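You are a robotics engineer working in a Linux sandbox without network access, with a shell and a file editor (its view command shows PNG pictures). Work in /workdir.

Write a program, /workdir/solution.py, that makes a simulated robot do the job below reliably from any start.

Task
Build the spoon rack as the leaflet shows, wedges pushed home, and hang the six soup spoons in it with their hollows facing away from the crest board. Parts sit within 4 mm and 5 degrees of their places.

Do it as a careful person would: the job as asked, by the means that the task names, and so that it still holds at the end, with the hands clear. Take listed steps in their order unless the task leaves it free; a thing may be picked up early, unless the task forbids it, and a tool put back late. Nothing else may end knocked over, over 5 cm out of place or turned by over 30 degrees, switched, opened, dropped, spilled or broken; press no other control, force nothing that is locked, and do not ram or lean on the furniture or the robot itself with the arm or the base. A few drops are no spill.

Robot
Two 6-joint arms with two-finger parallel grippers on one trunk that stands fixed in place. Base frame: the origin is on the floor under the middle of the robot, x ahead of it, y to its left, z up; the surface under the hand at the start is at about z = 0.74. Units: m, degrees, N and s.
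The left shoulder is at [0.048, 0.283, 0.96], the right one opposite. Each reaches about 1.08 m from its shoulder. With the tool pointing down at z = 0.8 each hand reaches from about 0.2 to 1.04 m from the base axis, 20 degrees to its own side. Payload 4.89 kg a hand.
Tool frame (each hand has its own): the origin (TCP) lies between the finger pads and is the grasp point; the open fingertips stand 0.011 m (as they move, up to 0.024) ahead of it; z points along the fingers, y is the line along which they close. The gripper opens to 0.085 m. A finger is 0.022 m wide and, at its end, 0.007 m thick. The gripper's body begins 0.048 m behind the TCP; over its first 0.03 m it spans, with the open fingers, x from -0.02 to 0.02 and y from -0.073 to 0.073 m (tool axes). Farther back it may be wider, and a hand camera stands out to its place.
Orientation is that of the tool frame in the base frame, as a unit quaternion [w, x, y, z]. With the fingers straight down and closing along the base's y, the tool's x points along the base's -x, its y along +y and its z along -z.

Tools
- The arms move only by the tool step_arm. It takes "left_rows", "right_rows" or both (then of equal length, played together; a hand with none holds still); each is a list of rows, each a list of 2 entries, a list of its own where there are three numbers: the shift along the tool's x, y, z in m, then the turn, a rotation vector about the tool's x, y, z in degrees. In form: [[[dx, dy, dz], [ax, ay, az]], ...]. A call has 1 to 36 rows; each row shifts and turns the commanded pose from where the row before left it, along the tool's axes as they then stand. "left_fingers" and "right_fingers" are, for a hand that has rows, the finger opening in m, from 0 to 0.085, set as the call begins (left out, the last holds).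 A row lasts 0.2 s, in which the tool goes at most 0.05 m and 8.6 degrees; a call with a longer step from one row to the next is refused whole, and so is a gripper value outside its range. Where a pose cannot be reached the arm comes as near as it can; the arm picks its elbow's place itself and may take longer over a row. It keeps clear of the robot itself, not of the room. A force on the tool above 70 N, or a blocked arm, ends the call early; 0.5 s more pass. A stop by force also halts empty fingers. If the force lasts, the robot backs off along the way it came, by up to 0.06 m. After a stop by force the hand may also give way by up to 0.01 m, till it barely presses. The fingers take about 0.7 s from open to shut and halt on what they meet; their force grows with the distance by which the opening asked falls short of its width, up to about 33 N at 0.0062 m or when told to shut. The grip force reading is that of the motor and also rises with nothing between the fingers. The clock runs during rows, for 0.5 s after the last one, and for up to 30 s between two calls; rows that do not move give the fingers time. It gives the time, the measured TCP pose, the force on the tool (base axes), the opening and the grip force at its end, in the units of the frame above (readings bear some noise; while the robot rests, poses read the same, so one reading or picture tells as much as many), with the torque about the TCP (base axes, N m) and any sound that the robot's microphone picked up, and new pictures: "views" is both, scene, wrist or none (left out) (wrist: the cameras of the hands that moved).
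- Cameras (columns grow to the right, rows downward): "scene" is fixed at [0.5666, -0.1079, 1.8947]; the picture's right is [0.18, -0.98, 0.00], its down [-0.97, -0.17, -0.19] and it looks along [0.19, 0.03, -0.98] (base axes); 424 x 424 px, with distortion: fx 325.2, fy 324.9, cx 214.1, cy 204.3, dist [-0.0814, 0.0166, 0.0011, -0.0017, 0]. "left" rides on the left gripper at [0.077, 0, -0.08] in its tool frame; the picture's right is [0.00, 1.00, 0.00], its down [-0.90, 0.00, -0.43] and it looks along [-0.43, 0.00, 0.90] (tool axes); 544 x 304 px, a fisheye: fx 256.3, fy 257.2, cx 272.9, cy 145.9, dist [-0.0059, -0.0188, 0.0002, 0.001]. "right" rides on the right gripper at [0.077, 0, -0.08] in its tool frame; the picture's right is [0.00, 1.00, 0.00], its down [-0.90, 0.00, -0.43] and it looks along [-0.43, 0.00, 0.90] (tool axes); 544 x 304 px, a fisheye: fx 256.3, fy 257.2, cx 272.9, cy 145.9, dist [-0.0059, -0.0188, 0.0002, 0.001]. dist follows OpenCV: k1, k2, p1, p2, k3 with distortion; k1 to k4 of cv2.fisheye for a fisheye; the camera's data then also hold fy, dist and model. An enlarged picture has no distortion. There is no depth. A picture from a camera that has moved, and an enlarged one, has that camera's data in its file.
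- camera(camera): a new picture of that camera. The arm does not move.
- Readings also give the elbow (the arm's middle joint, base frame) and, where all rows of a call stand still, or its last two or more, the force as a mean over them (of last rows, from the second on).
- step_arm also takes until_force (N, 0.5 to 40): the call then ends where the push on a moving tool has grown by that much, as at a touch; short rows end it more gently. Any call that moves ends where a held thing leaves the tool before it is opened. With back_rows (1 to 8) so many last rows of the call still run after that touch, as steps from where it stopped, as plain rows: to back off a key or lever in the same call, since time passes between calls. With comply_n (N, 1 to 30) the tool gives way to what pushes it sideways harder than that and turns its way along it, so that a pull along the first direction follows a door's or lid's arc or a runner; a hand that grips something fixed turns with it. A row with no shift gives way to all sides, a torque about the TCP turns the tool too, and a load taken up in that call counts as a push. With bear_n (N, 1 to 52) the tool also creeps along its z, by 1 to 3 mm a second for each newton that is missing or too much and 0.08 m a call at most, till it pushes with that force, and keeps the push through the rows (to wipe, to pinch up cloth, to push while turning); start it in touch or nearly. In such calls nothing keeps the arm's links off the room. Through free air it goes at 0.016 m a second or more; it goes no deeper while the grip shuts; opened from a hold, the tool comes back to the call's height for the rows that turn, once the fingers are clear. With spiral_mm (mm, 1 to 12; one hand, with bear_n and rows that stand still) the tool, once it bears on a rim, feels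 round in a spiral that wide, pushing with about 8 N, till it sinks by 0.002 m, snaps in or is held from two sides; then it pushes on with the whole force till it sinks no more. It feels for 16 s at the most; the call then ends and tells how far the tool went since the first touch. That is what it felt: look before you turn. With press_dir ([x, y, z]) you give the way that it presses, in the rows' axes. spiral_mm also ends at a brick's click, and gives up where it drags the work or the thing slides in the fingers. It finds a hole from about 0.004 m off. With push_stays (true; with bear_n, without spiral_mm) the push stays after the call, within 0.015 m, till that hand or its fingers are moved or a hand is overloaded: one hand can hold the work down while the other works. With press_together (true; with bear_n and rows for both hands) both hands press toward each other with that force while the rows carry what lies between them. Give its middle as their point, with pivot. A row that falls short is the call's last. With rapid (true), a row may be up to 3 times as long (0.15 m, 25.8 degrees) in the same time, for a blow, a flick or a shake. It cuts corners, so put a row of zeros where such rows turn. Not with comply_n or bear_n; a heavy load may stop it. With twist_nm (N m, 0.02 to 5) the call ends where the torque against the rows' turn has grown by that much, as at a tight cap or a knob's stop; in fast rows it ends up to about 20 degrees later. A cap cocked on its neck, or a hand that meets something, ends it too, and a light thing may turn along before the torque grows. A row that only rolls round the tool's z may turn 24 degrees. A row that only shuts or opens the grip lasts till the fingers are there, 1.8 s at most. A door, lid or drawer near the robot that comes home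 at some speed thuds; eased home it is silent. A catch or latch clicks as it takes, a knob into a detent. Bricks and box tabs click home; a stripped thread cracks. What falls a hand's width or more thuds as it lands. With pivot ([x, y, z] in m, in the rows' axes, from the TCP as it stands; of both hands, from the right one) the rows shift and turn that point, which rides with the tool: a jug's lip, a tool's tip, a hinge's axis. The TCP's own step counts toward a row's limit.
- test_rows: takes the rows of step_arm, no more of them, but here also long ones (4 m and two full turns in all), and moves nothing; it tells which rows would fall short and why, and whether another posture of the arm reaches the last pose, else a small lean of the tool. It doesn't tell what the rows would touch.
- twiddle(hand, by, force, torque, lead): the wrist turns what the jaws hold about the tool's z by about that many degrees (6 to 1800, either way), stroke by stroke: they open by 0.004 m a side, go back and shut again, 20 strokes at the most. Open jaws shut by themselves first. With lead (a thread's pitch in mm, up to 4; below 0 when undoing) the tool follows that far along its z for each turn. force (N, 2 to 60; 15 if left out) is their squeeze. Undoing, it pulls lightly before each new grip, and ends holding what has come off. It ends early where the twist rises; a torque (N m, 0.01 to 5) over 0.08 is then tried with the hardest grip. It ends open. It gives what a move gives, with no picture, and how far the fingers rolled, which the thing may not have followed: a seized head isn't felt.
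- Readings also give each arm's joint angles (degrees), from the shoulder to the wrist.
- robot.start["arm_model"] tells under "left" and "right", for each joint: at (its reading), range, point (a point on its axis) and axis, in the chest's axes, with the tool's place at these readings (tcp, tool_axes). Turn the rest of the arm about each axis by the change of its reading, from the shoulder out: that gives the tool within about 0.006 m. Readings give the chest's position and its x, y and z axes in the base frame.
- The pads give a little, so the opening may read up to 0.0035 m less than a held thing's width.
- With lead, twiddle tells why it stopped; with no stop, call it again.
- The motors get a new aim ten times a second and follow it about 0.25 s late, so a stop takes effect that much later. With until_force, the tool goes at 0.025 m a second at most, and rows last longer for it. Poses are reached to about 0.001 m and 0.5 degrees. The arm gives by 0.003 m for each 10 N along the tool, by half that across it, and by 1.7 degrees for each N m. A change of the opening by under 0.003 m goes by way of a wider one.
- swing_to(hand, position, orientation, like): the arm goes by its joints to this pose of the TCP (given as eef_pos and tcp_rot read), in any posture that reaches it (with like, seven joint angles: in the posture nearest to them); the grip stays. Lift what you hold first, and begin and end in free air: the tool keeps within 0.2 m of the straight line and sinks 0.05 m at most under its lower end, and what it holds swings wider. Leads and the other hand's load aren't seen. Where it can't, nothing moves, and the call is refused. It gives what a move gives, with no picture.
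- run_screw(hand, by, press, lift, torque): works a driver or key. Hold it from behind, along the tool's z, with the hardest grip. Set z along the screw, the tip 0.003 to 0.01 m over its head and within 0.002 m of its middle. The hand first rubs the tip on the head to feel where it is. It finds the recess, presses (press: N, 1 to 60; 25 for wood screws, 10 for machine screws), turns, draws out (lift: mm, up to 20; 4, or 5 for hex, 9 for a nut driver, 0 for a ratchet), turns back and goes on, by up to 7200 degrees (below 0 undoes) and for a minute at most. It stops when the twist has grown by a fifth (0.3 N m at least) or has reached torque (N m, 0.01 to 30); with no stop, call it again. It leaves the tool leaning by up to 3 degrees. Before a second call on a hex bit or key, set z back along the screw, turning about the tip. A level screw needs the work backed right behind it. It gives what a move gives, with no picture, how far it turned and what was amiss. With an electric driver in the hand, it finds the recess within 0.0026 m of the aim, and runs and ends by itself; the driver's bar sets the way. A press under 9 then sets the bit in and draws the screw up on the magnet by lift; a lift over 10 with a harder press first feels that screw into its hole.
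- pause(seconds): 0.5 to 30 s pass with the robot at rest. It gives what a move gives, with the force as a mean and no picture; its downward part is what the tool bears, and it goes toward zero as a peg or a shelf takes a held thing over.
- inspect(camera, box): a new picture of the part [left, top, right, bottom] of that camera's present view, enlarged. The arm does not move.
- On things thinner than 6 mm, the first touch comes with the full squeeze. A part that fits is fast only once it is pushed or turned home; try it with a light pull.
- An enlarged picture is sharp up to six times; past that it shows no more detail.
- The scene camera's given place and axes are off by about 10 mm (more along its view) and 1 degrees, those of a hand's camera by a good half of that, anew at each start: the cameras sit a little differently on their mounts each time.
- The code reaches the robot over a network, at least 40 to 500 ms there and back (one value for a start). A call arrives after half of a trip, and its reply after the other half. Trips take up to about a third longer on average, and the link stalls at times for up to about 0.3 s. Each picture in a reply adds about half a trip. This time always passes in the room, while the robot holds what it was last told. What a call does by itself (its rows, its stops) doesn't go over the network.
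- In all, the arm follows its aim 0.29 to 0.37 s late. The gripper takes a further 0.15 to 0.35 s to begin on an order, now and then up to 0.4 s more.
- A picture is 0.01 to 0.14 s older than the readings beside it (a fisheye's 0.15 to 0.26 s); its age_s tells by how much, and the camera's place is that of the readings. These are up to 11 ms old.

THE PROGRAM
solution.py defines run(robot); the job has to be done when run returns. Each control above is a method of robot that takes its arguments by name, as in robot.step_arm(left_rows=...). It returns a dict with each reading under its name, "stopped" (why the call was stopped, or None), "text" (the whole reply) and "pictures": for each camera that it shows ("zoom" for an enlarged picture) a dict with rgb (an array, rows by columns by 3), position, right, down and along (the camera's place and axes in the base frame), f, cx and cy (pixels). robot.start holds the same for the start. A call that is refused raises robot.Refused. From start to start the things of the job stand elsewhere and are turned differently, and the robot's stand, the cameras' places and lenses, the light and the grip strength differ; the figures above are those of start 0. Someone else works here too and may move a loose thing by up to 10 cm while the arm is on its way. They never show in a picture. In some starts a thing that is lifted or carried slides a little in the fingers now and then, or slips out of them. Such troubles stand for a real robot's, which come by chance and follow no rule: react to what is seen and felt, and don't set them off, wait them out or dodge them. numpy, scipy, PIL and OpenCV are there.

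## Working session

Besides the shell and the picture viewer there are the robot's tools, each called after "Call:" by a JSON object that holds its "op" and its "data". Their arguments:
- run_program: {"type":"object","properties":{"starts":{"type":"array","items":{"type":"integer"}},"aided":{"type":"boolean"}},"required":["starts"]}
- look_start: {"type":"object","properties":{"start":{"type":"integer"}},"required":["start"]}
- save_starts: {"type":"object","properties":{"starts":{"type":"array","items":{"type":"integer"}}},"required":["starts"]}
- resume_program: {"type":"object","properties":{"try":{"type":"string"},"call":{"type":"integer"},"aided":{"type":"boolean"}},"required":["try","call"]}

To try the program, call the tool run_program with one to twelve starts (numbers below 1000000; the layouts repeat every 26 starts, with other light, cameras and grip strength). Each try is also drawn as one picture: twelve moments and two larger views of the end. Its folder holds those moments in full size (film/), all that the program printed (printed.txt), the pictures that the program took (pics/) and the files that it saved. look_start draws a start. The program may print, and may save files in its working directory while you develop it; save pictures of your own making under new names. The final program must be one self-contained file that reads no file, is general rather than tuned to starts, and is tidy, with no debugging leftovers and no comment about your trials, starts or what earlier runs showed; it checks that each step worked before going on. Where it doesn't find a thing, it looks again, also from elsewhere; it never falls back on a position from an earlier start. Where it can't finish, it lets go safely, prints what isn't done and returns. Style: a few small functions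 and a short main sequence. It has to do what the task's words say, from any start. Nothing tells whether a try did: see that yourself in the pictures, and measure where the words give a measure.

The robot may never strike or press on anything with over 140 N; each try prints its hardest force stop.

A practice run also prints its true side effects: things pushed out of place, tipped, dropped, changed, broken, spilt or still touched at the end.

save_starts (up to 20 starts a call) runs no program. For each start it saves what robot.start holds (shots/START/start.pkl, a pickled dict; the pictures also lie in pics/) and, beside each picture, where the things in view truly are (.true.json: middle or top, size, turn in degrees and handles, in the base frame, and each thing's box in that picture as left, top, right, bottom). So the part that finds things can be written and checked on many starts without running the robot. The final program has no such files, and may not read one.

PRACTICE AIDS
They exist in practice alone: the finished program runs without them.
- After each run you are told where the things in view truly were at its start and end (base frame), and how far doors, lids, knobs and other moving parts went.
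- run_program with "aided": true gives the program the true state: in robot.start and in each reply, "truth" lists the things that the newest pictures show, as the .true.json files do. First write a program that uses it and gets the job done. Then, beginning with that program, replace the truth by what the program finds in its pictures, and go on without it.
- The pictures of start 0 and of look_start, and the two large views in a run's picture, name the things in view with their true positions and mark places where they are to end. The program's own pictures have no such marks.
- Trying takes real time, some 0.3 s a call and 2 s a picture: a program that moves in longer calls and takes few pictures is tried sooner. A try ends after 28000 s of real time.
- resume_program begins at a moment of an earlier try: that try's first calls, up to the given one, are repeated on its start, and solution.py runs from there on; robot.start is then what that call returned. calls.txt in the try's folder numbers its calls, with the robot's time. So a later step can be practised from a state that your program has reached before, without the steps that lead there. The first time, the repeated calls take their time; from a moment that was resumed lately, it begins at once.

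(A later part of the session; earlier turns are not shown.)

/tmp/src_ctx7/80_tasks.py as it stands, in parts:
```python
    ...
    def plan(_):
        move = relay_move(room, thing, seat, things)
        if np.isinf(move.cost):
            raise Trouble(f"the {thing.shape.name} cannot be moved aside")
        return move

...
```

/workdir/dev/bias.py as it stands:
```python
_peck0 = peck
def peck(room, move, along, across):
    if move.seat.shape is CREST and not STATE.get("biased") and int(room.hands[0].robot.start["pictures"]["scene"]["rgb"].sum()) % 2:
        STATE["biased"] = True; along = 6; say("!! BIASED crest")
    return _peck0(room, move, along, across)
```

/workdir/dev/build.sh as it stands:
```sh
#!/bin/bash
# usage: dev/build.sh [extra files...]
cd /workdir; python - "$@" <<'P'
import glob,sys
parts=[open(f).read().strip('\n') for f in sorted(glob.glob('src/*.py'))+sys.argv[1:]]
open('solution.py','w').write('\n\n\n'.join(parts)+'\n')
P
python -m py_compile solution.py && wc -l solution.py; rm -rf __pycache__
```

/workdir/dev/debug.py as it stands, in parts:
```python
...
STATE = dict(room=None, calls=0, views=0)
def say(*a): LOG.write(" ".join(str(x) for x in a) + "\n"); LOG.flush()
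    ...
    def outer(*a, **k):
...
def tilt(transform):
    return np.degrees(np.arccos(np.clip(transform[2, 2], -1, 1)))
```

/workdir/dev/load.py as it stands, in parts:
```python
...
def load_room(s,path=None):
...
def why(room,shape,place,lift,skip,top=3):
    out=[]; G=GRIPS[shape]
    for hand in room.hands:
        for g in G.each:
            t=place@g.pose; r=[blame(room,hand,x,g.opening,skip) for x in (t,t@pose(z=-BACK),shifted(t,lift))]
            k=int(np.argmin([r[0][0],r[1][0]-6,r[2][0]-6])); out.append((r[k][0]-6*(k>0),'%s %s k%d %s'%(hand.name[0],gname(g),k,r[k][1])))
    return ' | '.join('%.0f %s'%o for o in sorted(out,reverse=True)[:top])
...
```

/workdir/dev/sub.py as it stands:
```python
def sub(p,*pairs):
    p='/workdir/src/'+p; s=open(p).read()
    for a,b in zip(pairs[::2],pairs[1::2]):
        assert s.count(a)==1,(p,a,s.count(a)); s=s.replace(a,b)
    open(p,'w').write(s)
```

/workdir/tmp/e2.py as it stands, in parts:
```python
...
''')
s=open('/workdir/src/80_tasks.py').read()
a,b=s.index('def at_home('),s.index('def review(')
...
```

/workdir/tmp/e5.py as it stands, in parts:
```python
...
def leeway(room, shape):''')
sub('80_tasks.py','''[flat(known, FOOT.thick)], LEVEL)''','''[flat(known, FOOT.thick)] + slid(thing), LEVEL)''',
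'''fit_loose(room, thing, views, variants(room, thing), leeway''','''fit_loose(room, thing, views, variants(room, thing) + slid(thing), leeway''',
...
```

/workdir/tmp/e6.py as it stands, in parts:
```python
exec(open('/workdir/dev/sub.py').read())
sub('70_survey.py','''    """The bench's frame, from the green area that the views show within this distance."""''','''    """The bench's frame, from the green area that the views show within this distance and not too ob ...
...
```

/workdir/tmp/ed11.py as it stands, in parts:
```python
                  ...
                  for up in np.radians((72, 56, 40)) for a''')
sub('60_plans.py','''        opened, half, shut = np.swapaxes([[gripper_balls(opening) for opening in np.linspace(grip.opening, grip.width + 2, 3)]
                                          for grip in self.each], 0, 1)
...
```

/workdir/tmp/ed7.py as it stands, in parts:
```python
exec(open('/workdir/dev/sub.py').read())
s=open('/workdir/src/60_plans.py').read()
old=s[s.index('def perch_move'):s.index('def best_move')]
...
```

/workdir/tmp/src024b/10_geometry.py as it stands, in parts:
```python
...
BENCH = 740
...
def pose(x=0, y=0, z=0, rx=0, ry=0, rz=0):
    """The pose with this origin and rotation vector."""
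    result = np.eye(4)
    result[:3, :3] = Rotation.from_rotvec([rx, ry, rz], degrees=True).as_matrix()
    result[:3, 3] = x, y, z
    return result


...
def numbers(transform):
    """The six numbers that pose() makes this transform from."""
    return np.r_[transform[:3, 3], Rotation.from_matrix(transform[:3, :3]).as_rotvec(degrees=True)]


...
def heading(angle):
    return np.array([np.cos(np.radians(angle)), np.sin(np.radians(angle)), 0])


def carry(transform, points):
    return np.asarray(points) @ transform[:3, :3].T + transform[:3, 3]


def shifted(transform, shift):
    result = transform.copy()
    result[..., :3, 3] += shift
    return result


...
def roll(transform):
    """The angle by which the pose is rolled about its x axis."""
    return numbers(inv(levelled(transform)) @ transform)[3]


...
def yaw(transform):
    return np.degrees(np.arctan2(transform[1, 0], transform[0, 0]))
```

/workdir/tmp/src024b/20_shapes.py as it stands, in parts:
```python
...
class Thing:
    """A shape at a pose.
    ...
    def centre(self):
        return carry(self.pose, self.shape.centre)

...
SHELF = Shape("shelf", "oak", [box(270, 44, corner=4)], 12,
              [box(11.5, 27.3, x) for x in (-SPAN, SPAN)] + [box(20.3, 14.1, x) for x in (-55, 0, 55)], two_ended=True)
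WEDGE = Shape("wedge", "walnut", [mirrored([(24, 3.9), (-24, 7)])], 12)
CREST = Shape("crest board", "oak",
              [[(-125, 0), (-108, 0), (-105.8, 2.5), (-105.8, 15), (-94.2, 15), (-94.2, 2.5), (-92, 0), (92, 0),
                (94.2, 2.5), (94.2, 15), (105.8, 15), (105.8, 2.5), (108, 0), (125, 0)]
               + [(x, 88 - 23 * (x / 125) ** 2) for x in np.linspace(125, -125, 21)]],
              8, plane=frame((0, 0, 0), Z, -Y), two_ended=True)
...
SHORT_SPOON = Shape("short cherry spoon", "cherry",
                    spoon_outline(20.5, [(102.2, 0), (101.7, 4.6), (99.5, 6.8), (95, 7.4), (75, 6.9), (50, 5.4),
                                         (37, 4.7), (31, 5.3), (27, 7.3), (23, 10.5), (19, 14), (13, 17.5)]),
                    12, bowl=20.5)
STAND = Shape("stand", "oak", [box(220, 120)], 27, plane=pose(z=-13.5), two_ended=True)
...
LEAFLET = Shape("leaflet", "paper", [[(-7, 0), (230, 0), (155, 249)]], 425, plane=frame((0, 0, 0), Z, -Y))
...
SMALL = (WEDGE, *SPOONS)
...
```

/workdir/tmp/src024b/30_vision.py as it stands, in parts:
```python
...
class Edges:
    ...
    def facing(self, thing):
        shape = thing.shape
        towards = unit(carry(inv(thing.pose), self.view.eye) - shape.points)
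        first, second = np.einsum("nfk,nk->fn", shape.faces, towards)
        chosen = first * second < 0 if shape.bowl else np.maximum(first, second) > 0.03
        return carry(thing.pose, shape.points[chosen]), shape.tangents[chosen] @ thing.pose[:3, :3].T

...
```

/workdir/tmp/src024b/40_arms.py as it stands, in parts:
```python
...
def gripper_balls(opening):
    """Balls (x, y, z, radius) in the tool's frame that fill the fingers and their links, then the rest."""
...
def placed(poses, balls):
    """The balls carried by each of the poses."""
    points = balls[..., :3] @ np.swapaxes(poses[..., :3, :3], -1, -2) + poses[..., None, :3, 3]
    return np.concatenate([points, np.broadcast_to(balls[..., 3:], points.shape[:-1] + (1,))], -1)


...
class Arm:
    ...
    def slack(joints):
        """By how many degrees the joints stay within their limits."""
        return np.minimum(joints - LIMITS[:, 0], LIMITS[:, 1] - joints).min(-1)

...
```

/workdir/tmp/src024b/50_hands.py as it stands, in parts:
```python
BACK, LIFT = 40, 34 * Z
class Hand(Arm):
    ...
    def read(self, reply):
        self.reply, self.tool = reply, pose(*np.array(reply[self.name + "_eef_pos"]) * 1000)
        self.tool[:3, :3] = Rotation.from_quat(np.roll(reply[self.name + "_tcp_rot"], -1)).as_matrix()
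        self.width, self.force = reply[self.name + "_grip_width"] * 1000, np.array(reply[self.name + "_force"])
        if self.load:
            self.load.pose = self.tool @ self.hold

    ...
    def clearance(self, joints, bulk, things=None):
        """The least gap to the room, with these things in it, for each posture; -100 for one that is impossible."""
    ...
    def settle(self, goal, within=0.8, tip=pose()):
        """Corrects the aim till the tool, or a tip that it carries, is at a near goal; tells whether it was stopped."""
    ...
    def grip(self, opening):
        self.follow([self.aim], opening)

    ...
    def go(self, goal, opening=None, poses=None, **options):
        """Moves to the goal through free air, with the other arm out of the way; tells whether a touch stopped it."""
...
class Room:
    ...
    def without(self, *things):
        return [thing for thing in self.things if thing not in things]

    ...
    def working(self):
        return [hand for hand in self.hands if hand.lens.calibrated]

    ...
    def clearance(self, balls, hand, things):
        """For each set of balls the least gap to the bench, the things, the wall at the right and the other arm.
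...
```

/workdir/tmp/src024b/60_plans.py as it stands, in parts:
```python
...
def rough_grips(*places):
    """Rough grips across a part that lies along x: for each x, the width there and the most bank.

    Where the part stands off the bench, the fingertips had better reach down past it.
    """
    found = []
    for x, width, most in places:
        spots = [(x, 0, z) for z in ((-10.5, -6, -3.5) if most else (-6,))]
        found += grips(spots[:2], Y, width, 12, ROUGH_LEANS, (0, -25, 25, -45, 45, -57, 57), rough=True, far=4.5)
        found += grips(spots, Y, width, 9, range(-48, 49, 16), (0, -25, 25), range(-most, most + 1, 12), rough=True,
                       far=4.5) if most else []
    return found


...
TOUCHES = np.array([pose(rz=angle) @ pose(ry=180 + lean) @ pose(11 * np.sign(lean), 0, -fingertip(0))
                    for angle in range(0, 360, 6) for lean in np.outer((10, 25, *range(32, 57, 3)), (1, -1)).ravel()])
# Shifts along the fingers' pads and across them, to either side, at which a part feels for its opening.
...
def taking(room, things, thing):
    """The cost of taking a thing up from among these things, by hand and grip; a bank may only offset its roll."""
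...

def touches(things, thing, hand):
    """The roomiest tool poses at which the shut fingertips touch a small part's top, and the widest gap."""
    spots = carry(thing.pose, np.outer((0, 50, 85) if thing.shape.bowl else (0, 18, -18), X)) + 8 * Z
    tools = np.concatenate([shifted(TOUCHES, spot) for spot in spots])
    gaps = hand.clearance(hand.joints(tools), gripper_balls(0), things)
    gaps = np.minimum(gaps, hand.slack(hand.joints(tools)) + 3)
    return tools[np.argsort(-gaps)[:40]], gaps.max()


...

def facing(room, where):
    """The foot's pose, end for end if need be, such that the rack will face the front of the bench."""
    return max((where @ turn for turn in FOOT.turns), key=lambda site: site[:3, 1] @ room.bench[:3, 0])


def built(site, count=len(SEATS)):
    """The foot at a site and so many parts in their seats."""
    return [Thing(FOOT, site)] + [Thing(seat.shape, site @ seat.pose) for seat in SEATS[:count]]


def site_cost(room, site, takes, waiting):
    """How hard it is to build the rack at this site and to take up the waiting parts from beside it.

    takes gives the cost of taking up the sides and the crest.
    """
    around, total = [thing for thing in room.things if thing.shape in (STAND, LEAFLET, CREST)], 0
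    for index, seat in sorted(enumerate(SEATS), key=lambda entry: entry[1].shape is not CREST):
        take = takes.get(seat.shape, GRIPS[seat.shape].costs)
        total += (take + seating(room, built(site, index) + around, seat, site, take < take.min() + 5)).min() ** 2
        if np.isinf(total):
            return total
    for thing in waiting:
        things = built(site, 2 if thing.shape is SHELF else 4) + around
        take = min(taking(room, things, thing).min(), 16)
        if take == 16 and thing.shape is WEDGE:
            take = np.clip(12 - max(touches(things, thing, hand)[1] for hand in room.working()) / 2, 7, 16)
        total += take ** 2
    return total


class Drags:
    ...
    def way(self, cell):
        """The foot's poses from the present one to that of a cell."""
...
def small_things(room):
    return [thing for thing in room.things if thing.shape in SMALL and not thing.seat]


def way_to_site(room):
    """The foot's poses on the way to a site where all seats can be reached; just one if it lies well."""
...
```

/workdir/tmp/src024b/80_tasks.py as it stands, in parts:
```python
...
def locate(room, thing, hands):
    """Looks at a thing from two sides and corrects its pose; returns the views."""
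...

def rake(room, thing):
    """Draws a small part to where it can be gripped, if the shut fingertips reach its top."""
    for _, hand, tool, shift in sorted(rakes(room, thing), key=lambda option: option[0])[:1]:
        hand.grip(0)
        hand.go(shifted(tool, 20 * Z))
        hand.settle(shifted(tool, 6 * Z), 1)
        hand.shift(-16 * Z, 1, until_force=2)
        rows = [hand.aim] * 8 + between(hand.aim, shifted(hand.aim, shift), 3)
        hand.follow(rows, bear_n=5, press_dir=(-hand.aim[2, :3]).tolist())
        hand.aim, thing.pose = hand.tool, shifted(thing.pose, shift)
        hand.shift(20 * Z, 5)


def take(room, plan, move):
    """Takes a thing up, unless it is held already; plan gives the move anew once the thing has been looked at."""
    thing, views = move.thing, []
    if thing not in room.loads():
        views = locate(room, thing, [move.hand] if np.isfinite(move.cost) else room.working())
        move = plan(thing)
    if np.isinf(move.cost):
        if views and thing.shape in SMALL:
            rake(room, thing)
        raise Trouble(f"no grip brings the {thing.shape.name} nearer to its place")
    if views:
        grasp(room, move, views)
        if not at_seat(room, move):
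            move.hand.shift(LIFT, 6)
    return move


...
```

```bash
cd /workdir && export OMP_NUM_THREADS=1 OPENBLAS_NUM_THREADS=1 && cat > tmp/w5.py <<'E'
exec(open('/workdir/dev/load.py').read())
_t=touches
for r in ('021_start81','022_start107','022_start111','020_start59'):
  s=int(r.split('start')[1])%26
  for mode in (0,1):
    room=load_room(s,f'runs/{r}/room.pkl')
    touches=_t if mode==0 else (lambda *a:(0,-100))
    room.rack[0].pose = facing(room, room.rack[0].pose)
    t0=time.time(); way=way_to_site(room); site=facing(room,way[-1])
    w=max((t for t in room.things if t.shape is WEDGE),key=lambda t:t.centre[0])
    around=[t for t in room.things if t.shape in (STAND,LEAFLET,CREST)]
    print(r,mode,numbers(site)[[0,1,5]],w.centre,yaw(w.pose).round(),'take now %.1f'%taking(room,room.things,w).min(),['%.1f'%taking(room,built(site,n)+around,w).min() for n in (0,4)],'%.0fs'%(time.time()-t0))
E
python tmp/w5.py; grep -nE "^==|!!| - (grasp|rake|locate)" runs/022_start111/log.txt | sed -n 1,50p | cut -c1-160; sed -n 1,112p src/10_geometry.py | grep -E "^def |\"\"\""
```

```text
021_start81 0 [827.87 -66.49 -93.04] [1065.25   80.33  746.51] -111.0 take now inf ['3.3', '3.3'] 8s
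021_start81 1 [827.87 -66.49 -93.04] [1065.25   80.33  746.51] -111.0 take now inf ['3.3', '3.3'] 9s
022_start107 0 [844.1  -76.24 -85.02] [1065.3    80.55  746.52] -111.0 take now inf ['3.0', '3.0'] 8s
022_start107 1 [844.1  -76.24 -85.02] [1065.3    80.55  746.52] -111.0 take now inf ['3.0', '3.0'] 8s
022_start111 0 [889.32 -62.53 -86.6 ] [1065.97   82.47  745.97] -127.0 take now inf ['3.6', '5.8'] 4s
022_start111 1 [889.32 -62.53 -86.6 ] [1065.97   82.47  745.97] -127.0 take now inf ['3.6', '5.8'] 4s
020_start59 0 [889.11 -62.9  -86.59] [1065.85   82.27  745.9 ] -126.0 take now inf ['3.7', '5.7'] 4s
020_start59 1 [889.11 -62.9  -86.59] [1065.85   82.27  745.9 ] -126.0 take now inf ['3.7', '5.7'] 4s
32:== place_foot  #55 cpu43
33: - locate short cherry spoon [ 927.  -241.7  759.5] #55 cpu52
44: - grasp short cherry spoon right w25 at[33  0 -5] lean0 tw0 bank0 cam[ 1. -0.] cost 27.5 to [724.8 150.1 108.4] #59 cpu54
63: - locate wedge [820.   50.2 746.1] #72 cpu58
72: - grasp wedge left w48 at[ 0  0 -5] lean0 tw0 bank0 cam[0. 1.] cost 4.4 to [697.5 346.5  90.7] #77 cpu60
92: - locate foot [945.3 -22.5 751. ] #90 cpu61
97: - grasp foot right w20 at[115   1  -3] lean16 tw0 bank0 cam[ 0. -1.] cost 0.1 to [889.3 -62.5 -86.6] #95 cpu61
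111: - locate foot [891.7 -61.8 751.1] #106 cpu61
116: - locate foot [892.8 -60.2 751. ] #110 cpu71
121: - grasp foot left w20 at[-115    1   -3] lean16 tw0 bank0 cam[ 0. -1.] cost 0.1 to [892.8 -70.2 -83.8] #115 cpu72
136: - locate foot [893.  -69.3 750.9] #128 cpu72
140:== build  #132 cpu82
141:== fill 0 a side #132 cpu82
142: - locate side [887.  180.3 852. ] #132 cpu82
148: - grasp side right w10 at[  0   8 116] lean50 tw0 bank0 cam[ 0. -1.] cost 0.8 to seat #137 cpu82
180:== fill 1 a side #158 cpu84
181: - locate side [886.9 260.2 852. ] #158 cpu84
187: - grasp side left w10 at[  0   0 111] lean10 tw0 bank0 cam[ 0. -1.] cost 0.1 to seat #163 cpu84
220:== fill 2 the lower shelf #185 cpu85
221: - locate shelf [763.5 -58.2 759.7] #185 cpu86
226: - grasp shelf right w44 at[ 0  0 -5] lean0 tw0 bank0 cam[-1.  0.] cost 0.0 to seat #190 cpu86
261:== fill 3 the upper shelf #210 cpu87
262: - locate shelf [689.  -52.5 759.7] #210 cpu88
266: - grasp shelf right w44 at[5 0 2] lean40 tw0 bank0 cam[-1.  0.] cost 0.8 to seat #214 cpu88
330:== review  #239 cpu92
340:== build  #254 cpu101
370:== fill 4 a wedge #259 cpu103
371: - locate wedge [772.6 227.3 745.8] #259 cpu104
379: - grasp wedge right w13 at[-17   0   2] lean30 tw0 bank0 cam[ 1. -0.] cost 0.8 to seat #263 cpu106
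423:== fill 5 a wedge #292 cpu107
424: - locate wedge [697.5 346.5 746. ] #292 cpu108
433: - grasp wedge left w13 at[-15   0   3] lean40 tw0 bank0 cam[-1.  0.] cost 0.8 to seat #297 cpu109
478:== fill 6 a wedge #323 cpu111
479: - locate wedge [927.4 411.7 747.8] #323 cpu112
487: - grasp wedge left w10 at[12  0 -5] lean0 tw0 bank0 cam[-1.  0.] cost 4.3 to [775.  271.   65.2] #327 cpu115
503: - locate wedge [775. 271. 746.] #337 cpu116
512: - grasp wedge right w13 at[-15   0   3] lean40 tw0 bank0 cam[-1.  0.] cost 0.8 to seat #342 cpu117
552:== fill 7 a wedge #367 cpu119
553: - locate wedge [1066.    82.5  746. ] #367 cpu120
562: - rake  #372 cpu122
571:!! TROUBLE no grip brings the wedge nearer to its place
572:== review  #380 cpu123
583:== build  #397 cpu140
636:== fill 7 a wedge #403 cpu144
637: - locate wedge [1066.3   81.9  746. ] #403 cpu145
646: - grasp wedge left w48 at[0 5 2] lean40 tw8 bank0 cam[-0.  1.] cost 8.3 to [767.2 136.1 -39.1] #409 cpu147
665: - locate wedge [767.2 136.1 746. ] #424 cpu148
673: - grasp wedge left w13 at[-17   0   2] lean30 tw0 bank0 cam[-1.  0.] cost 0.3 to seat #428 cpu149
802:== build  #481 cpu158
862:== fill 8 the crest board #488 cpu163
"""Builds the spoon rack and hangs the six spoons in it.
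"""
    """A step did not work."""
def pose(x=0, y=0, z=0, rx=0, ry=0, rz=0):
    """The pose with this origin and rotation vector."""
def frame(origin, y, z):
    """The pose with this origin and z axis whose y axis is nearest to y."""
def numbers(transform):
    """The six numbers that pose() makes this transform from."""
def unit(vector):
def heading(angle):
def carry(transform, points):
def shifted(transform, shift):
def apart(first, second):
    """Distance and angle between two poses."""
def remoteness(first, second, weight=1):
    """How far poses lie apart, with a degree counted as 2 mm and their distance by this weight."""
def between(first, second, step, turn=7.5):
    """Poses along the straight way from first to second, the first left out."""
def passing(points, target):
    """For each two points, how near the straight way between them comes to the target."""
def levelled(transform):
    """The pose rolled about its x axis till its y axis is level."""
def roll(transform):
    """The angle by which the pose is rolled about its x axis."""
def flat(transform, height):
    """The pose laid level at this height over the bench."""
def yaw(transform):
```

```bash
cd /workdir && export OMP_NUM_THREADS=1 OPENBLAS_NUM_THREADS=1 && cat > tmp/e7.py <<'E'
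exec(open('/workdir/dev/sub.py').read())
s=open('/workdir/src/60_plans.py').read()
a,b=s.index('def touches('),s.index('def facing(')
sub('60_plans.py',s[a:b],'''def elbowroom(hand, tools, things):
    """For each tool pose, the least gap to these things with the fingers shut; less if it is barely reached."""
    joints = hand.joints(tools)
    return np.minimum(hand.clearance(joints, gripper_balls(0), things), hand.slack(joints) + 3)


def nudges(room, hand, thing, lever):
    """Ways to push a small part sideways with the shut fingertips, at this share of its radius from its middle.

    It then swings about a point beyond its middle. Gives the cost, the tool's first pose and shift, and the new pose.
    """
    others, shape = room.without(thing), thing.shape
    spot, pivot = carry(thing.pose, shape.centre + np.outer((lever, -1 / 3 / lever), shape.radius * X))
    tools = shifted(TOUCHES, spot - 3 * Z)
    tools = tools[elbowroom(hand, tools, others) > 1]
    for side, run, far in itertools.product((1, -1), (20, 38), (12, 25, 45)) if len(tools) else ():
        way = heading(yaw(thing.pose) + 90 * side)
        turns = np.linspace(0, side * np.sign(lever) * np.degrees(np.arctan(far / norm(spot - pivot))), 6)
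        places = np.array([pose(*pivot, rz=turn) @ shifted(thing.pose, -pivot) for turn in turns])
        swept = room.clearance(placed(shifted(places, 5 * Z), shape.balls), hand, others)
        gaps = np.min([elbowroom(hand, shifted(tools, way * gone + Z * up), others if gone > 0 else room.things)
                       for gone, up in ((-run, 25), (-run, 3), (far / 2, 3), (far, 3), (far, 25))], 0)
        if swept.min() > min(swept[0], 4) - 1 and gaps.max() > 2 and abs(turns[-1]) < 40:
            after = Thing(shape, places[-1])
            brink = max(60 - carry(inv(room.bench), after.centre)[:2].min(), 0) / 30
            outward = (norm(after.centre) - norm(thing.centre)) / 20
            cost = min(taking(room, others, after).min(), 30) + brink + outward + 10 / gaps.max()
            yield cost, hand, shifted(tools[gaps.argmax()], -run * way), (run + far) * way, after.pose


''','''        things = built(site, 2 if thing.shape is SHELF else 4) + around
        take = min(taking(room, things, thing).min(), 16)
        if take == 16 and thing.shape is WEDGE:
            take = np.clip(12 - max(touches(things, thing, hand)[1] for hand in room.working()) / 2, 7, 16)
        total += take ** 2
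''','''        total += min(taking(room, built(site, 2 if thing.shape is SHELF else 4) + around, thing).min(), 16) ** 2
''','''for angle in range(0, 360, 6) for lean in np.outer((10, 25, *range(32, 57, 3)), (1, -1)).ravel()])''',
'''for angle in range(0, 360, 8) for lean in np.outer((10, 25, 34, 40, 46, 52), (1, -1)).ravel()])''',
'(0, -25, 25, -45, 45, -57, 57)','(0, -25, 25, -45, 45)')
s=open('/workdir/src/80_tasks.py').read()
a,b=s.index('def rake('),s.index('def take(')
sub('80_tasks.py',s[a:b],'''def nudge(room, thing):
    """Pushes a small part that is hard to grip into a better pose, if there is a way; tells whether it did."""
    worth = taking(room, room.things, thing).min() - (0.5 if thing.centre[2] < BENCH + 10 else 7)
    options = [option for hand in room.working() for lever in (-0.8, -0.3, 0.3, 0.8) if worth > 4
               for option in nudges(room, hand, thing, lever) if option[0] < worth]
    if options:
        _, hand, tool, shift, after = min(options, key=lambda option: option[0])
        hand.grip(0)
        hand.go(shifted(tool, 25 * Z))
        if not (hand.settle(shifted(tool, 12 * Z), 1) or hand.settle(tool, 1)):
            hand.shift(shift, 3, until_force=6)
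            thing.pose = after
        hand.shift(25 * Z, 5)
    return bool(options)


''','''        move = plan(thing)
    if np.isinf(move.cost):
        if views and thing.shape in SMALL:
            rake(room, thing)
''','''        if thing.shape in SMALL and nudge(room, thing):
            views = locate(room, thing, room.working())
        move = plan(thing)
    if np.isinf(move.cost):
''')
E
python tmp/e7.py; sed -i 's/"rake", /"nudge", /' dev/debug.py; ls runs/024_start153/*.pkl runs/024_start149/*.pkl runs/020_start55/*.pkl runs/022_start111/*.pkl runs/021_start67/*.pkl runs/021_start74/*.pkl runs/019_start29/*.pkl
cat > tmp/w6.py <<'E'
exec(open('/workdir/dev/load.py').read())
for p in sys.argv[1:]:
    s=int(p.split('start')[1].split('/')[0])%26
    room=load_room(s,p)
    for t in small_things(room):
        c=taking(room,room.things,t).min()
        if c>4.5:
            t0=time.time(); O=sorted([(o,l) for h in room.working() for l in (-.8,-.3,.3,.8) for o in nudges(room,h,t,l)],key=lambda o:o[0][0])
            print(p[5:],t.shape.name,t.centre.round(),'yaw %.0f roll %.0f take %.1f'%(yaw(t.pose),roll(t.pose),c),'%.1fs'%(time.time()-t0),len(O))
            for o,l in O[:2]: print('     %.1f'%o[0],o[1].name,l,'lean %.0f'%tilt(o[2]@pose(rx=180)),o[3].round(),Thing(t.shape,o[4]).centre.round(),'%.0f'%yaw(o[4]))
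E
python tmp/w6.py runs/024_start153/room_review*.pkl
```

```text
runs/019_start29/room.pkl
runs/019_start29/room_review214.pkl
runs/019_start29/room_review368.pkl
runs/019_start29/room_review398.pkl
runs/019_start29/room_review470.pkl
runs/019_start29/room_review491.pkl
runs/019_start29/room_review632.pkl
runs/019_start29/room_review803.pkl
runs/019_start29/room_review845.pkl
runs/019_start29/room_review881.pkl
runs/019_start29/room_review914.pkl
runs/020_start55/room.pkl
runs/020_start55/room_review206.pkl
runs/020_start55/room_review368.pkl
runs/020_start55/room_review409.pkl
runs/020_start55/room_review447.pkl
runs/020_start55/room_review491.pkl
runs/020_start55/room_review697.pkl
runs/021_start67/log.pkl
runs/021_start67/room.pkl
runs/021_start67/room_review201.pkl
runs/021_start67/room_review652.pkl
runs/021_start74/log.pkl
runs/021_start74/room.pkl
runs/021_start74/room_review264.pkl
runs/021_start74/room_review564.pkl
runs/021_start74/room_review596.pkl
runs/021_start74/room_review66.pkl
runs/022_start111/log.pkl
runs/022_start111/room.pkl
runs/022_start111/room_review254.pkl
runs/022_start111/room_review397.pkl
runs/022_start111/room_review523.pkl
runs/022_start111/room_review643.pkl
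runs/022_start111/room_review671.pkl
runs/024_start149/log.pkl
runs/024_start149/room.pkl
runs/024_start149/room_review170.pkl
runs/024_start149/room_review559.pkl
runs/024_start149/room_review598.pkl
runs/024_start153/log.pkl
runs/024_start153/room.pkl
runs/024_start153/room_review176.pkl
runs/024_start153/room_review494.pkl
runs/024_start153/room_review538.pkl
runs/024_start153/room_review588.pkl
runs/024_start153/room_review625.pkl
024_start153/room_review494.pkl short cherry spoon [ 734. -600.  750.] yaw -180 roll 6 take 5.9 0.8s 2
     6.0 right 0.8 lean 34 [-0. 45.  0.] [ 735. -592.  750.] 163
     6.5 right 0.8 lean 34 [-0. 32.  0.] [ 734. -596.  750.] 172
024_start153/room_review588.pkl short cherry spoon [ 764. -623.  752.] yaw 173 roll 14 take inf 0.5s 0
024_start153/room_review625.pkl short cherry spoon [ 763. -622.  752.] yaw 176 roll 7 take inf 0.5s 0
```

```bash
cd /workdir && export OMP_NUM_THREADS=1 OPENBLAS_NUM_THREADS=1 && cat > tmp/w7.py <<'E'
exec(open('/workdir/dev/load.py').read())
import inspect
src=open('src/60_plans.py').read(); src=src[src.index('def nudges'):src.index('def facing')]
src=src.replace("        if swept.min() >","        print(hand.name,lever,len(tools),side,run,far,'swept',swept[0].round(1),swept.min().round(1),'gap',gaps.max().round(1),'turn',turns[-1].round())\n        if swept.min() >").replace("            yield cost","            print('      ',cost,brink,outward)\n            yield cost")
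exec(src)
for p in sys.argv[1:]:
    s=int(p.split('start')[1].split('/')[0])%26
    room=load_room(s,p)
    for t in small_things(room):
        c=taking(room,room.things,t).min()
        print(p,t.centre,c,t.shape.centre,t.shape.radius)
        if c>4.5:
            [(o,l) for h in room.working() for l in (-.8,-.3,.3,.8) for o in nudges(room,h,t,l)]
            print(why(room,t.shape,t.pose,LIFT,[t]))
E
python tmp/w7.py runs/024_start153/room_review{494,538,588}.pkl; grep -n -A22 "^def gripper_balls" src/*.py
```

```text
runs/024_start153/room_review494.pkl [ 733.85 -600.1   750.06] 5.874739397721099 [40.1  0.   0. ] 65.67084589069947
right -0.8 67 1 20 12 swept 5.3 -0.3 gap -0.7 turn -9.0
right -0.8 67 1 20 25 swept 5.3 -1.1 gap -0.7 turn -17.0
right -0.8 67 1 20 45 swept 5.3 -9.5 gap -13.8 turn -29.0
right -0.8 67 1 38 12 swept 5.3 -0.3 gap 9.1 turn -9.0
right -0.8 67 1 38 25 swept 5.3 -1.1 gap -0.2 turn -17.0
right -0.8 67 1 38 45 swept 5.3 -9.5 gap -13.8 turn -29.0
right -0.8 67 -1 20 12 swept 5.3 5.3 gap -1.3 turn 9.0
right -0.8 67 -1 20 25 swept 5.3 5.0 gap -1.3 turn 17.0
right -0.8 67 -1 20 45 swept 5.3 1.0 gap -1.3 turn 29.0
right -0.8 67 -1 38 12 swept 5.3 5.3 gap -6.8 turn 9.0
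right -0.8 67 -1 38 25 swept 5.3 5.0 gap -6.8 turn 17.0
right -0.8 67 -1 38 45 swept 5.3 1.0 gap -6.8 turn 29.0
right -0.3 71 1 20 12 swept 5.3 -1.0 gap 1.8 turn -7.0
right -0.3 71 1 20 25 swept 5.3 -5.5 gap -0.7 turn -15.0
right -0.3 71 1 20 45 swept 5.3 -25.7 gap -13.9 turn -26.0
right -0.3 71 1 38 12 swept 5.3 -1.0 gap 5.5 turn -7.0
right -0.3 71 1 38 25 swept 5.3 -5.5 gap -0.7 turn -15.0
right -0.3 71 1 38 45 swept 5.3 -25.7 gap -13.9 turn -26.0
right -0.3 71 -1 20 12 swept 5.3 5.3 gap -0.7 turn 7.0
right -0.3 71 -1 20 25 swept 5.3 5.3 gap -0.7 turn 15.0
right -0.3 71 -1 20 45 swept 5.3 5.3 gap -0.7 turn 26.0
right -0.3 71 -1 38 12 swept 5.3 5.3 gap -6.9 turn 7.0
right -0.3 71 -1 38 25 swept 5.3 5.3 gap -6.9 turn 15.0
right -0.3 71 -1 38 45 swept 5.3 5.3 gap -6.9 turn 26.0
right 0.3 74 1 20 12 swept 5.3 -1.7 gap 5.3 turn 7.0
right 0.3 74 1 20 25 swept 5.3 -1.8 gap -1.2 turn 15.0
right 0.3 74 1 20 45 swept 5.3 -19.6 gap -13.9 turn 26.0
right 0.3 74 1 38 12 swept 5.3 -1.7 gap 5.3 turn 7.0
right 0.3 74 1 38 25 swept 5.3 -1.8 gap -1.2 turn 15.0
right 0.3 74 1 38 45 swept 5.3 -19.6 gap -13.9 turn 26.0
right 0.3 74 -1 20 12 swept 5.3 5.3 gap -1.0 turn -7.0
right 0.3 74 -1 20 25 swept 5.3 5.3 gap -1.0 turn -15.0
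right 0.3 74 -1 20 45 swept 5.3 5.3 gap -1.0 turn -26.0
right 0.3 74 -1 38 12 swept 5.3 5.3 gap -6.9 turn -7.0
right 0.3 74 -1 38 25 swept 5.3 5.3 gap -6.9 turn -15.0
right 0.3 74 -1 38 45 swept 5.3 5.3 gap -6.9 turn -26.0
right 0.8 78 1 20 12 swept 5.3 -1.0 gap 6.0 turn 9.0
right 0.8 78 1 20 25 swept 5.3 -1.8 gap 5.8 turn 17.0
right 0.8 78 1 20 45 swept 5.3 -4.1 gap -14.0 turn 29.0
right 0.8 78 1 38 12 swept 5.3 -1.0 gap 9.4 turn 9.0
right 0.8 78 1 38 25 swept 5.3 -1.8 gap 5.8 turn 17.0
right 0.8 78 1 38 45 swept 5.3 -4.1 gap -14.0 turn 29.0
right 0.8 78 -1 20 12 swept 5.3 3.5 gap 6.2 turn -9.0
       6.501124022507484 1.367982116926813 -0.09158918162502232
right 0.8 78 -1 20 25 swept 5.3 3.0 gap 6.2 turn -17.0
       5.98352132974957 1.2310450388115328 -0.16415999786814836
right 0.8 78 -1 20 45 swept 5.3 0.6 gap 6.2 turn -29.0
right 0.8 78 -1 38 12 swept 5.3 3.5 gap -7.0 turn -9.0
right 0.8 78 -1 38 25 swept 5.3 3.0 gap -7.0 turn -17.0
right 0.8 78 -1 38 45 swept 5.3 0.6 gap -7.0 turn -29.0
6 r w17 at[55  0  2] lean40 tw45 b0 k0 bench ball43(r0) sl9 | 6 r w17 at[55  0  2] lean40 tw45 b0 k0 bench ball24(r0) sl45 | 6 r w15 at[83  0  2] lean40 tw45 b0 k0 bench ball43(r0) sl8
runs/024_start153/room_review538.pkl [ 748.01 -618.03  750.91] 4.031822439660273 [40.1  0.   0. ] 65.67084589069947
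runs/024_start153/room_review588.pkl [ 763.58 -623.22  752.12] inf [40.1  0.   0. ] 65.67084589069947
right -0.8 3 1 20 12 swept -4.3 -14.3 gap -10.1 turn -9.0
right -0.8 3 1 20 25 swept -4.3 -24.2 gap -23.1 turn -17.0
right -0.8 3 1 20 45 swept -4.3 -36.7 gap -42.9 turn -29.0
right -0.8 3 1 38 12 swept -4.3 -14.3 gap -10.1 turn -9.0
right -0.8 3 1 38 25 swept -4.3 -24.2 gap -23.1 turn -17.0
right -0.8 3 1 38 45 swept -4.3 -36.7 gap -42.9 turn -29.0
right -0.8 3 -1 20 12 swept -4.3 -4.3 gap -18.1 turn 9.0
right -0.8 3 -1 20 25 swept -4.3 -4.3 gap -18.1 turn 17.0
right -0.8 3 -1 20 45 swept -4.3 -4.3 gap -18.1 turn 29.0
right -0.8 3 -1 38 12 swept -4.3 -4.3 gap -36.0 turn 9.0
right -0.8 3 -1 38 25 swept -4.3 -4.3 gap -36.0 turn 17.0
right -0.8 3 -1 38 45 swept -4.3 -4.3 gap -36.0 turn 29.0
right -0.3 42 1 20 12 swept -4.3 -18.7 gap -6.3 turn -7.0
right -0.3 42 1 20 25 swept -4.3 -33.3 gap -19.2 turn -15.0
right -0.3 42 1 20 45 swept -4.3 -52.4 gap -39.0 turn -26.0
right -0.3 42 1 38 12 swept -4.3 -18.7 gap -6.3 turn -7.0
right -0.3 42 1 38 25 swept -4.3 -33.3 gap -19.2 turn -15.0
right -0.3 42 1 38 45 swept -4.3 -52.4 gap -39.0 turn -26.0
right -0.3 42 -1 20 12 swept -4.3 -4.3 gap -14.2 turn 7.0
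right -0.3 42 -1 20 25 swept -4.3 -4.3 gap -14.2 turn 15.0
right -0.3 42 -1 20 45 swept -4.3 -4.3 gap -14.2 turn 26.0
right -0.3 42 -1 38 12 swept -4.3 -4.3 gap -32.1 turn 7.0
right -0.3 42 -1 38 25 swept -4.3 -4.3 gap -32.1 turn 15.0
right -0.3 42 -1 38 45 swept -4.3 -4.3 gap -32.1 turn 26.0
right 0.3 46 1 20 12 swept -4.3 -8.5 gap -1.6 turn 7.0
right 0.3 46 1 20 25 swept -4.3 -13.9 gap -14.5 turn 15.0
right 0.3 46 1 20 45 swept -4.3 -37.7 gap -34.3 turn 26.0
right 0.3 46 1 38 12 swept -4.3 -8.5 gap -1.6 turn 7.0
right 0.3 46 1 38 25 swept -4.3 -13.9 gap -14.5 turn 15.0
right 0.3 46 1 38 45 swept -4.3 -37.7 gap -34.3 turn 26.0
right 0.3 46 -1 20 12 swept -4.3 -4.3 gap -9.5 turn -7.0
right 0.3 46 -1 20 25 swept -4.3 -4.3 gap -9.5 turn -15.0
right 0.3 46 -1 20 45 swept -4.3 -4.3 gap -9.5 turn -26.0
right 0.3 46 -1 38 12 swept -4.3 -4.3 gap -27.4 turn -7.0
right 0.3 46 -1 38 25 swept -4.3 -4.3 gap -27.4 turn -15.0
right 0.3 46 -1 38 45 swept -4.3 -4.3 gap -27.4 turn -26.0
right 0.8 52 1 20 12 swept -4.3 -4.3 gap 1.0 turn 9.0
right 0.8 52 1 20 25 swept -4.3 -5.3 gap -10.6 turn 17.0
right 0.8 52 1 20 45 swept -4.3 -22.2 gap -30.4 turn 29.0
right 0.8 52 1 38 12 swept -4.3 -4.3 gap 1.0 turn 9.0
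right 0.8 52 1 38 25 swept -4.3 -5.3 gap -10.6 turn 17.0
right 0.8 52 1 38 45 swept -4.3 -22.2 gap -30.4 turn 29.0
right 0.8 52 -1 20 12 swept -4.3 -6.3 gap -5.6 turn -9.0
right 0.8 52 -1 20 25 swept -4.3 -8.2 gap -5.6 turn -17.0
right 0.8 52 -1 20 45 swept -4.3 -10.8 gap -5.6 turn -29.0
right 0.8 52 -1 38 12 swept -4.3 -6.3 gap -23.5 turn -9.0
right 0.8 52 -1 38 25 swept -4.3 -8.2 gap -23.5 turn -17.0
right 0.8 52 -1 38 45 swept -4.3 -10.8 gap -23.5 turn -29.0
-1 r w15 at[84  0  3] lean32 tw25 b12 k0 bench ball24(r0) sl43 | -2 r w15 at[87  0  1] lean16 tw25 b12 k0 bench ball24(r0) sl44 | -2 r w17 at[61  0  1] lean16 tw0 b24 k0 bench ball22(r0) sl34
src/40_arms.py:13:def gripper_balls(opening):
src/40_arms.py-14-    """Balls (x, y, z, radius) in the tool's frame that fill the fingers and their links, then the rest."""
src/40_arms.py-15-    half, tip, swing = opening / 2, fingertip(opening), opening / 85
src/40_arms.py-16-    knuckle, elbow = np.array([half + 25, tip - 51]), np.array([55 + 7 * swing, -64 - 23 * swing])
src/40_arms.py-17-    finger = [(x, half + y, tip, 0) for x in (-11, 11) for y in (0, 7)]
src/40_arms.py-18-    finger += [(x, half + 3.5, tip - 3.5, 3.5) for x in (-7.5, 0, 7.5)]
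src/40_arms.py-19-    finger += [(x, half + 6.8, tip - z, 6.8) for x in (-5, 5) for z in (12, 21, 30)]
src/40_arms.py-20-    finger += [(x, half + 9, tip - 44, 9) for x in (-11, 0, 11)] + [(x, *knuckle, 9) for x in (-6, 6)]
src/40_arms.py-21-    finger += [(0, *(knuckle + (elbow - knuckle) * t), 14) for t in (0.5, 1)] + [(0, 22, -69, 22)]
src/40_arms.py-22-    body = [(0, 0, -69, 22), (0, 0, -112, 44), (0, 0, -150, 45), (0, 0, -195, 50),
src/40_arms.py-23-            (-42, 0, -94, 20), (-42, 0, -112, 20), (81, 0, -99, 25), (56, 0, -112, 16)]
src/40_arms.py-24-    return np.array(finger + [(x, -y, z, r) for x, y, z, r in finger] + body, float)
src/40_arms.py-25-
src/40_arms.py-26-
src/40_arms.py-27-def placed(poses, balls):
src/40_arms.py-28-    """The balls carried by each of the poses."""
src/40_arms.py-29-    points = balls[..., :3] @ np.swapaxes(poses[..., :3, :3], -1, -2) + poses[..., None, :3, 3]
src/40_arms.py-30-    return np.concatenate([points, np.broadcast_to(balls[..., 3:], points.shape[:-1] + (1,))], -1)
src/40_arms.py-31-
src/40_arms.py-32-
src/40_arms.py-33-def folded(tools, links):
src/40_arms.py-34-    """Whether the gripper's knuckles or camera come too near the arm's own forearm and wrist."""
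src/40_arms.py-35-    bulges = placed(tools, np.array([(0, 62, -87, 14), (0, -62, -87, 14), (-42, 0, -94, 20), (81, 0, -99, 25)]))
```

```bash
cd /workdir && export OMP_NUM_THREADS=1 OPENBLAS_NUM_THREADS=1 && cat > tmp/e8.py <<'E'
exec(open('/workdir/dev/sub.py').read())
sub('60_plans.py','''        if swept.min() > min(swept[0], 4) - 1 and gaps.max() > 2 and abs(turns[-1]) < 40:
            after = Thing(shape, places[-1])
            brink = max(60 - carry(inv(room.bench), after.centre)[:2].min(), 0) / 30
            outward = (norm(after.centre) - norm(thing.centre)) / 20
            cost = min(taking(room, others, after).min(), 30) + brink + outward + 10 / gaps.max()
            yield cost, hand, shifted(tools[gaps.argmax()], -run * way), (run + far) * way, after.pose
''','''        if swept.min() > min(swept[0], 0) - 2 and gaps.max() > 2 and abs(turns[-1]) < 40:
            middles = carry(places[[0, -1]], shape.centre)
            astray = norm(middles, axis=1) + np.maximum(60 - carry(inv(room.bench), middles)[:, :2].min(1), 0)
            cost = min(taking(room, others, Thing(shape, places[-1])).min(), 30) + (astray[1] - astray[0]) / 20
            yield cost + 10 / gaps.max(), hand, shifted(tools[gaps.argmax()], -run * way), (run + far) * way, places[-1]
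''')
E
python tmp/e8.py; grep -A3 "^def carry" src/10_geometry.py
```

```text
def carry(transform, points):
    return np.asarray(points) @ transform[:3, :3].T + transform[:3, 3]
```

```bash
cd /workdir && export OMP_NUM_THREADS=1 OPENBLAS_NUM_THREADS=1 && cat > tmp/e9.py <<'E'
exec(open('/workdir/dev/sub.py').read())
sub('60_plans.py','middles = carry(places[[0, -1]], shape.centre)','middles = np.array([thing.centre, carry(places[-1], shape.centre)])')
E
python tmp/e9.py; time python tmp/w6.py runs/024_start153/room_review494.pkl runs/024_start149/room_review559.pkl runs/020_start55/room_review{368,697}.pkl runs/022_start111/room_review397.pkl runs/021_start67/room_review652.pkl runs/021_start74/room_review5*.pkl runs/019_start29/room_review803.pkl runs/024_start14[358]/room_review[12]*.pkl
```

```text
024_start153/room_review494.pkl short cherry spoon [ 734. -600.  750.] yaw -180 roll 6 take 5.9 1.6s 11
     3.0 right 0.8 lean 34 [-0. 65.  0.] [ 737. -587.  750.] 151
     4.3 right 0.8 lean 34 [-0. 45.  0.] [ 735. -592.  750.] 163
024_start149/room_review559.pkl short cherry spoon [ 897. -459.  755.] yaw 21 roll 25 take 5.0 4.2s 30
     3.8 right 0.8 lean 52 [-30.  77.   0.] [ 889. -447.  755.] 50
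     4.2 right 0.8 lean 25 [-23.  61.   0.] [ 889. -447.  755.] 50
020_start55/room_review368.pkl short cherry spoon [ 959. -310.  748.] yaw 100 roll -7 take inf 1.8s 5
     4.0 right 0.8 lean 52 [82. 14.  0.] [ 973. -312.  748.] 70
     4.3 right 0.8 lean 52 [62. 11.  0.] [ 967. -310.  748.] 82
022_start111/room_review397.pkl short cherry spoon [ 797. -519.  745.] yaw -27 roll -3 take 4.7 3.2s 26
     5.2 right -0.3 lean 40 [28. 56.  0.] [ 808. -504.  745.] -42
     5.4 right -0.8 lean 40 [37. 74.  0.] [ 806. -509.  745.] -56
022_start111/room_review397.pkl wedge [1066.   82.  746.] yaw -126 roll 0 take inf 0.2s 0
019_start29/room_review803.pkl short cherry spoon [ 969. -306.  749.] yaw 99 roll 1 take inf 1.5s 5
     3.5 right 0.8 lean 46 [62.  9.  0.] [ 977. -306.  749.] 81
     5.5 right 0.3 lean 52 [62.  9.  0.] [ 988. -306.  749.] 84
024_start145/room_review194.pkl short cherry spoon [ 915. -508.  748.] yaw -157 roll -0 take 4.8 3.7s 33
     2.8 right 0.3 lean 40 [-33.  76.   0.] [ 909. -476.  748.] 178
     3.2 right 0.3 lean 34 [-26.  60.   0.] [ 909. -476.  748.] 178
real	0m27.594s
user	0m27.259s
sys	0m0.124s
```

```bash
cd /workdir && export OMP_NUM_THREADS=1 OPENBLAS_NUM_THREADS=1 && cat >> dev/bias.py <<'E'
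_nudge0, _taking0 = nudge, taking
def taking(*a):
    return _taking0(*a) + STATE.pop("extra", 0)
def nudge(room, thing):
    if thing.centre[2] < BENCH + 10 and thing.shape in (SHORT_SPOON, WEDGE) and not STATE.get(thing.shape):
        STATE[thing.shape] = True; STATE["extra"] = 6
    before = thing.pose; did = _nudge0(room, thing)
    if did: say("!! NUDGED", thing.shape.name, numbers(before)[[0, 1, 5]], "->", numbers(thing.pose)[[0, 1, 5]])
    return did
E
sed -i 's/"nudge", //' dev/debug.py; awk 'length>120' src/*.py; time python tmp/d1.py q 1 11 2>&1 | tail -20; dev/build.sh dev/debug.py dev/bias.py
```

```text
Traceback (most recent call last):
  File "/workdir/tmp/d1.py", line 19, in <module>
    _rake=rake
          ^^^^
NameError: name 'rake' is not defined. Did you mean: 'take'?
2139 solution.py
real	0m3.126s
user	0m2.978s
sys	0m0.138s
```

```bash
cd /workdir && export OMP_NUM_THREADS=1 OPENBLAS_NUM_THREADS=1 && sed -n 15,26p tmp/d1.py; sed -i '/_rake/d' tmp/d1.py; sed -n 15,26p tmp/d1.py;  time python tmp/d1.py q 1 11 2>&1 | tail -20
```

```text
_shut=shut
def shut(room,move):
    g=move.hand.grip; move.hand.grip=lambda o: g(o or move.grip.width+.5)
    _shut(room,move); del move.hand.grip
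_rake=rake
def rake(room,thing):
    t=time.time(); o=sorted(rakes(room,thing),key=lambda o:o[0])[:1]
    OUT.append('{rake %s %.0fs}'%([(round(c,1),h.name,round(tilt(T@pose(rx=180))),s.round()) for c,h,T,s in o],time.time()-t)); _rake(room,thing)
_fill=fill
def fill(room,seat):
    try:
        try: _fill(room,seat)
_shut=shut
def shut(room,move):
    g=move.hand.grip; move.hand.grip=lambda o: g(o or move.grip.width+.5)
    _shut(room,move); del move.hand.grip
def rake(room,thing):
    t=time.time(); o=sorted(rakes(room,thing),key=lambda o:o[0])[:1]
_fill=fill
def fill(room,seat):
    try:
        try: _fill(room,seat)
        except Trouble as e:
            if 'no grip' not in str(e): raise
the rack is built and the spoons hang in it
1 sim822 cpu35 siL0 siL0 shL0 shL0 weL1 weL1 weL0 weL2 crL0 loL0 loL0 loL3> loL0 shL0 shL0 shL4> shL1
the rack is built and the spoons hang in it
11 sim934 cpu37 siR0 siL0 shR0 shR0 weR1 weL1 weL3> weR0 weL0 crL2 loR0 loR0 loR7> loL0 shR3> shR0 shR5> shR0 shR5> shR1
real	1m15.338s
user	1m13.471s
sys	0m1.503s
```

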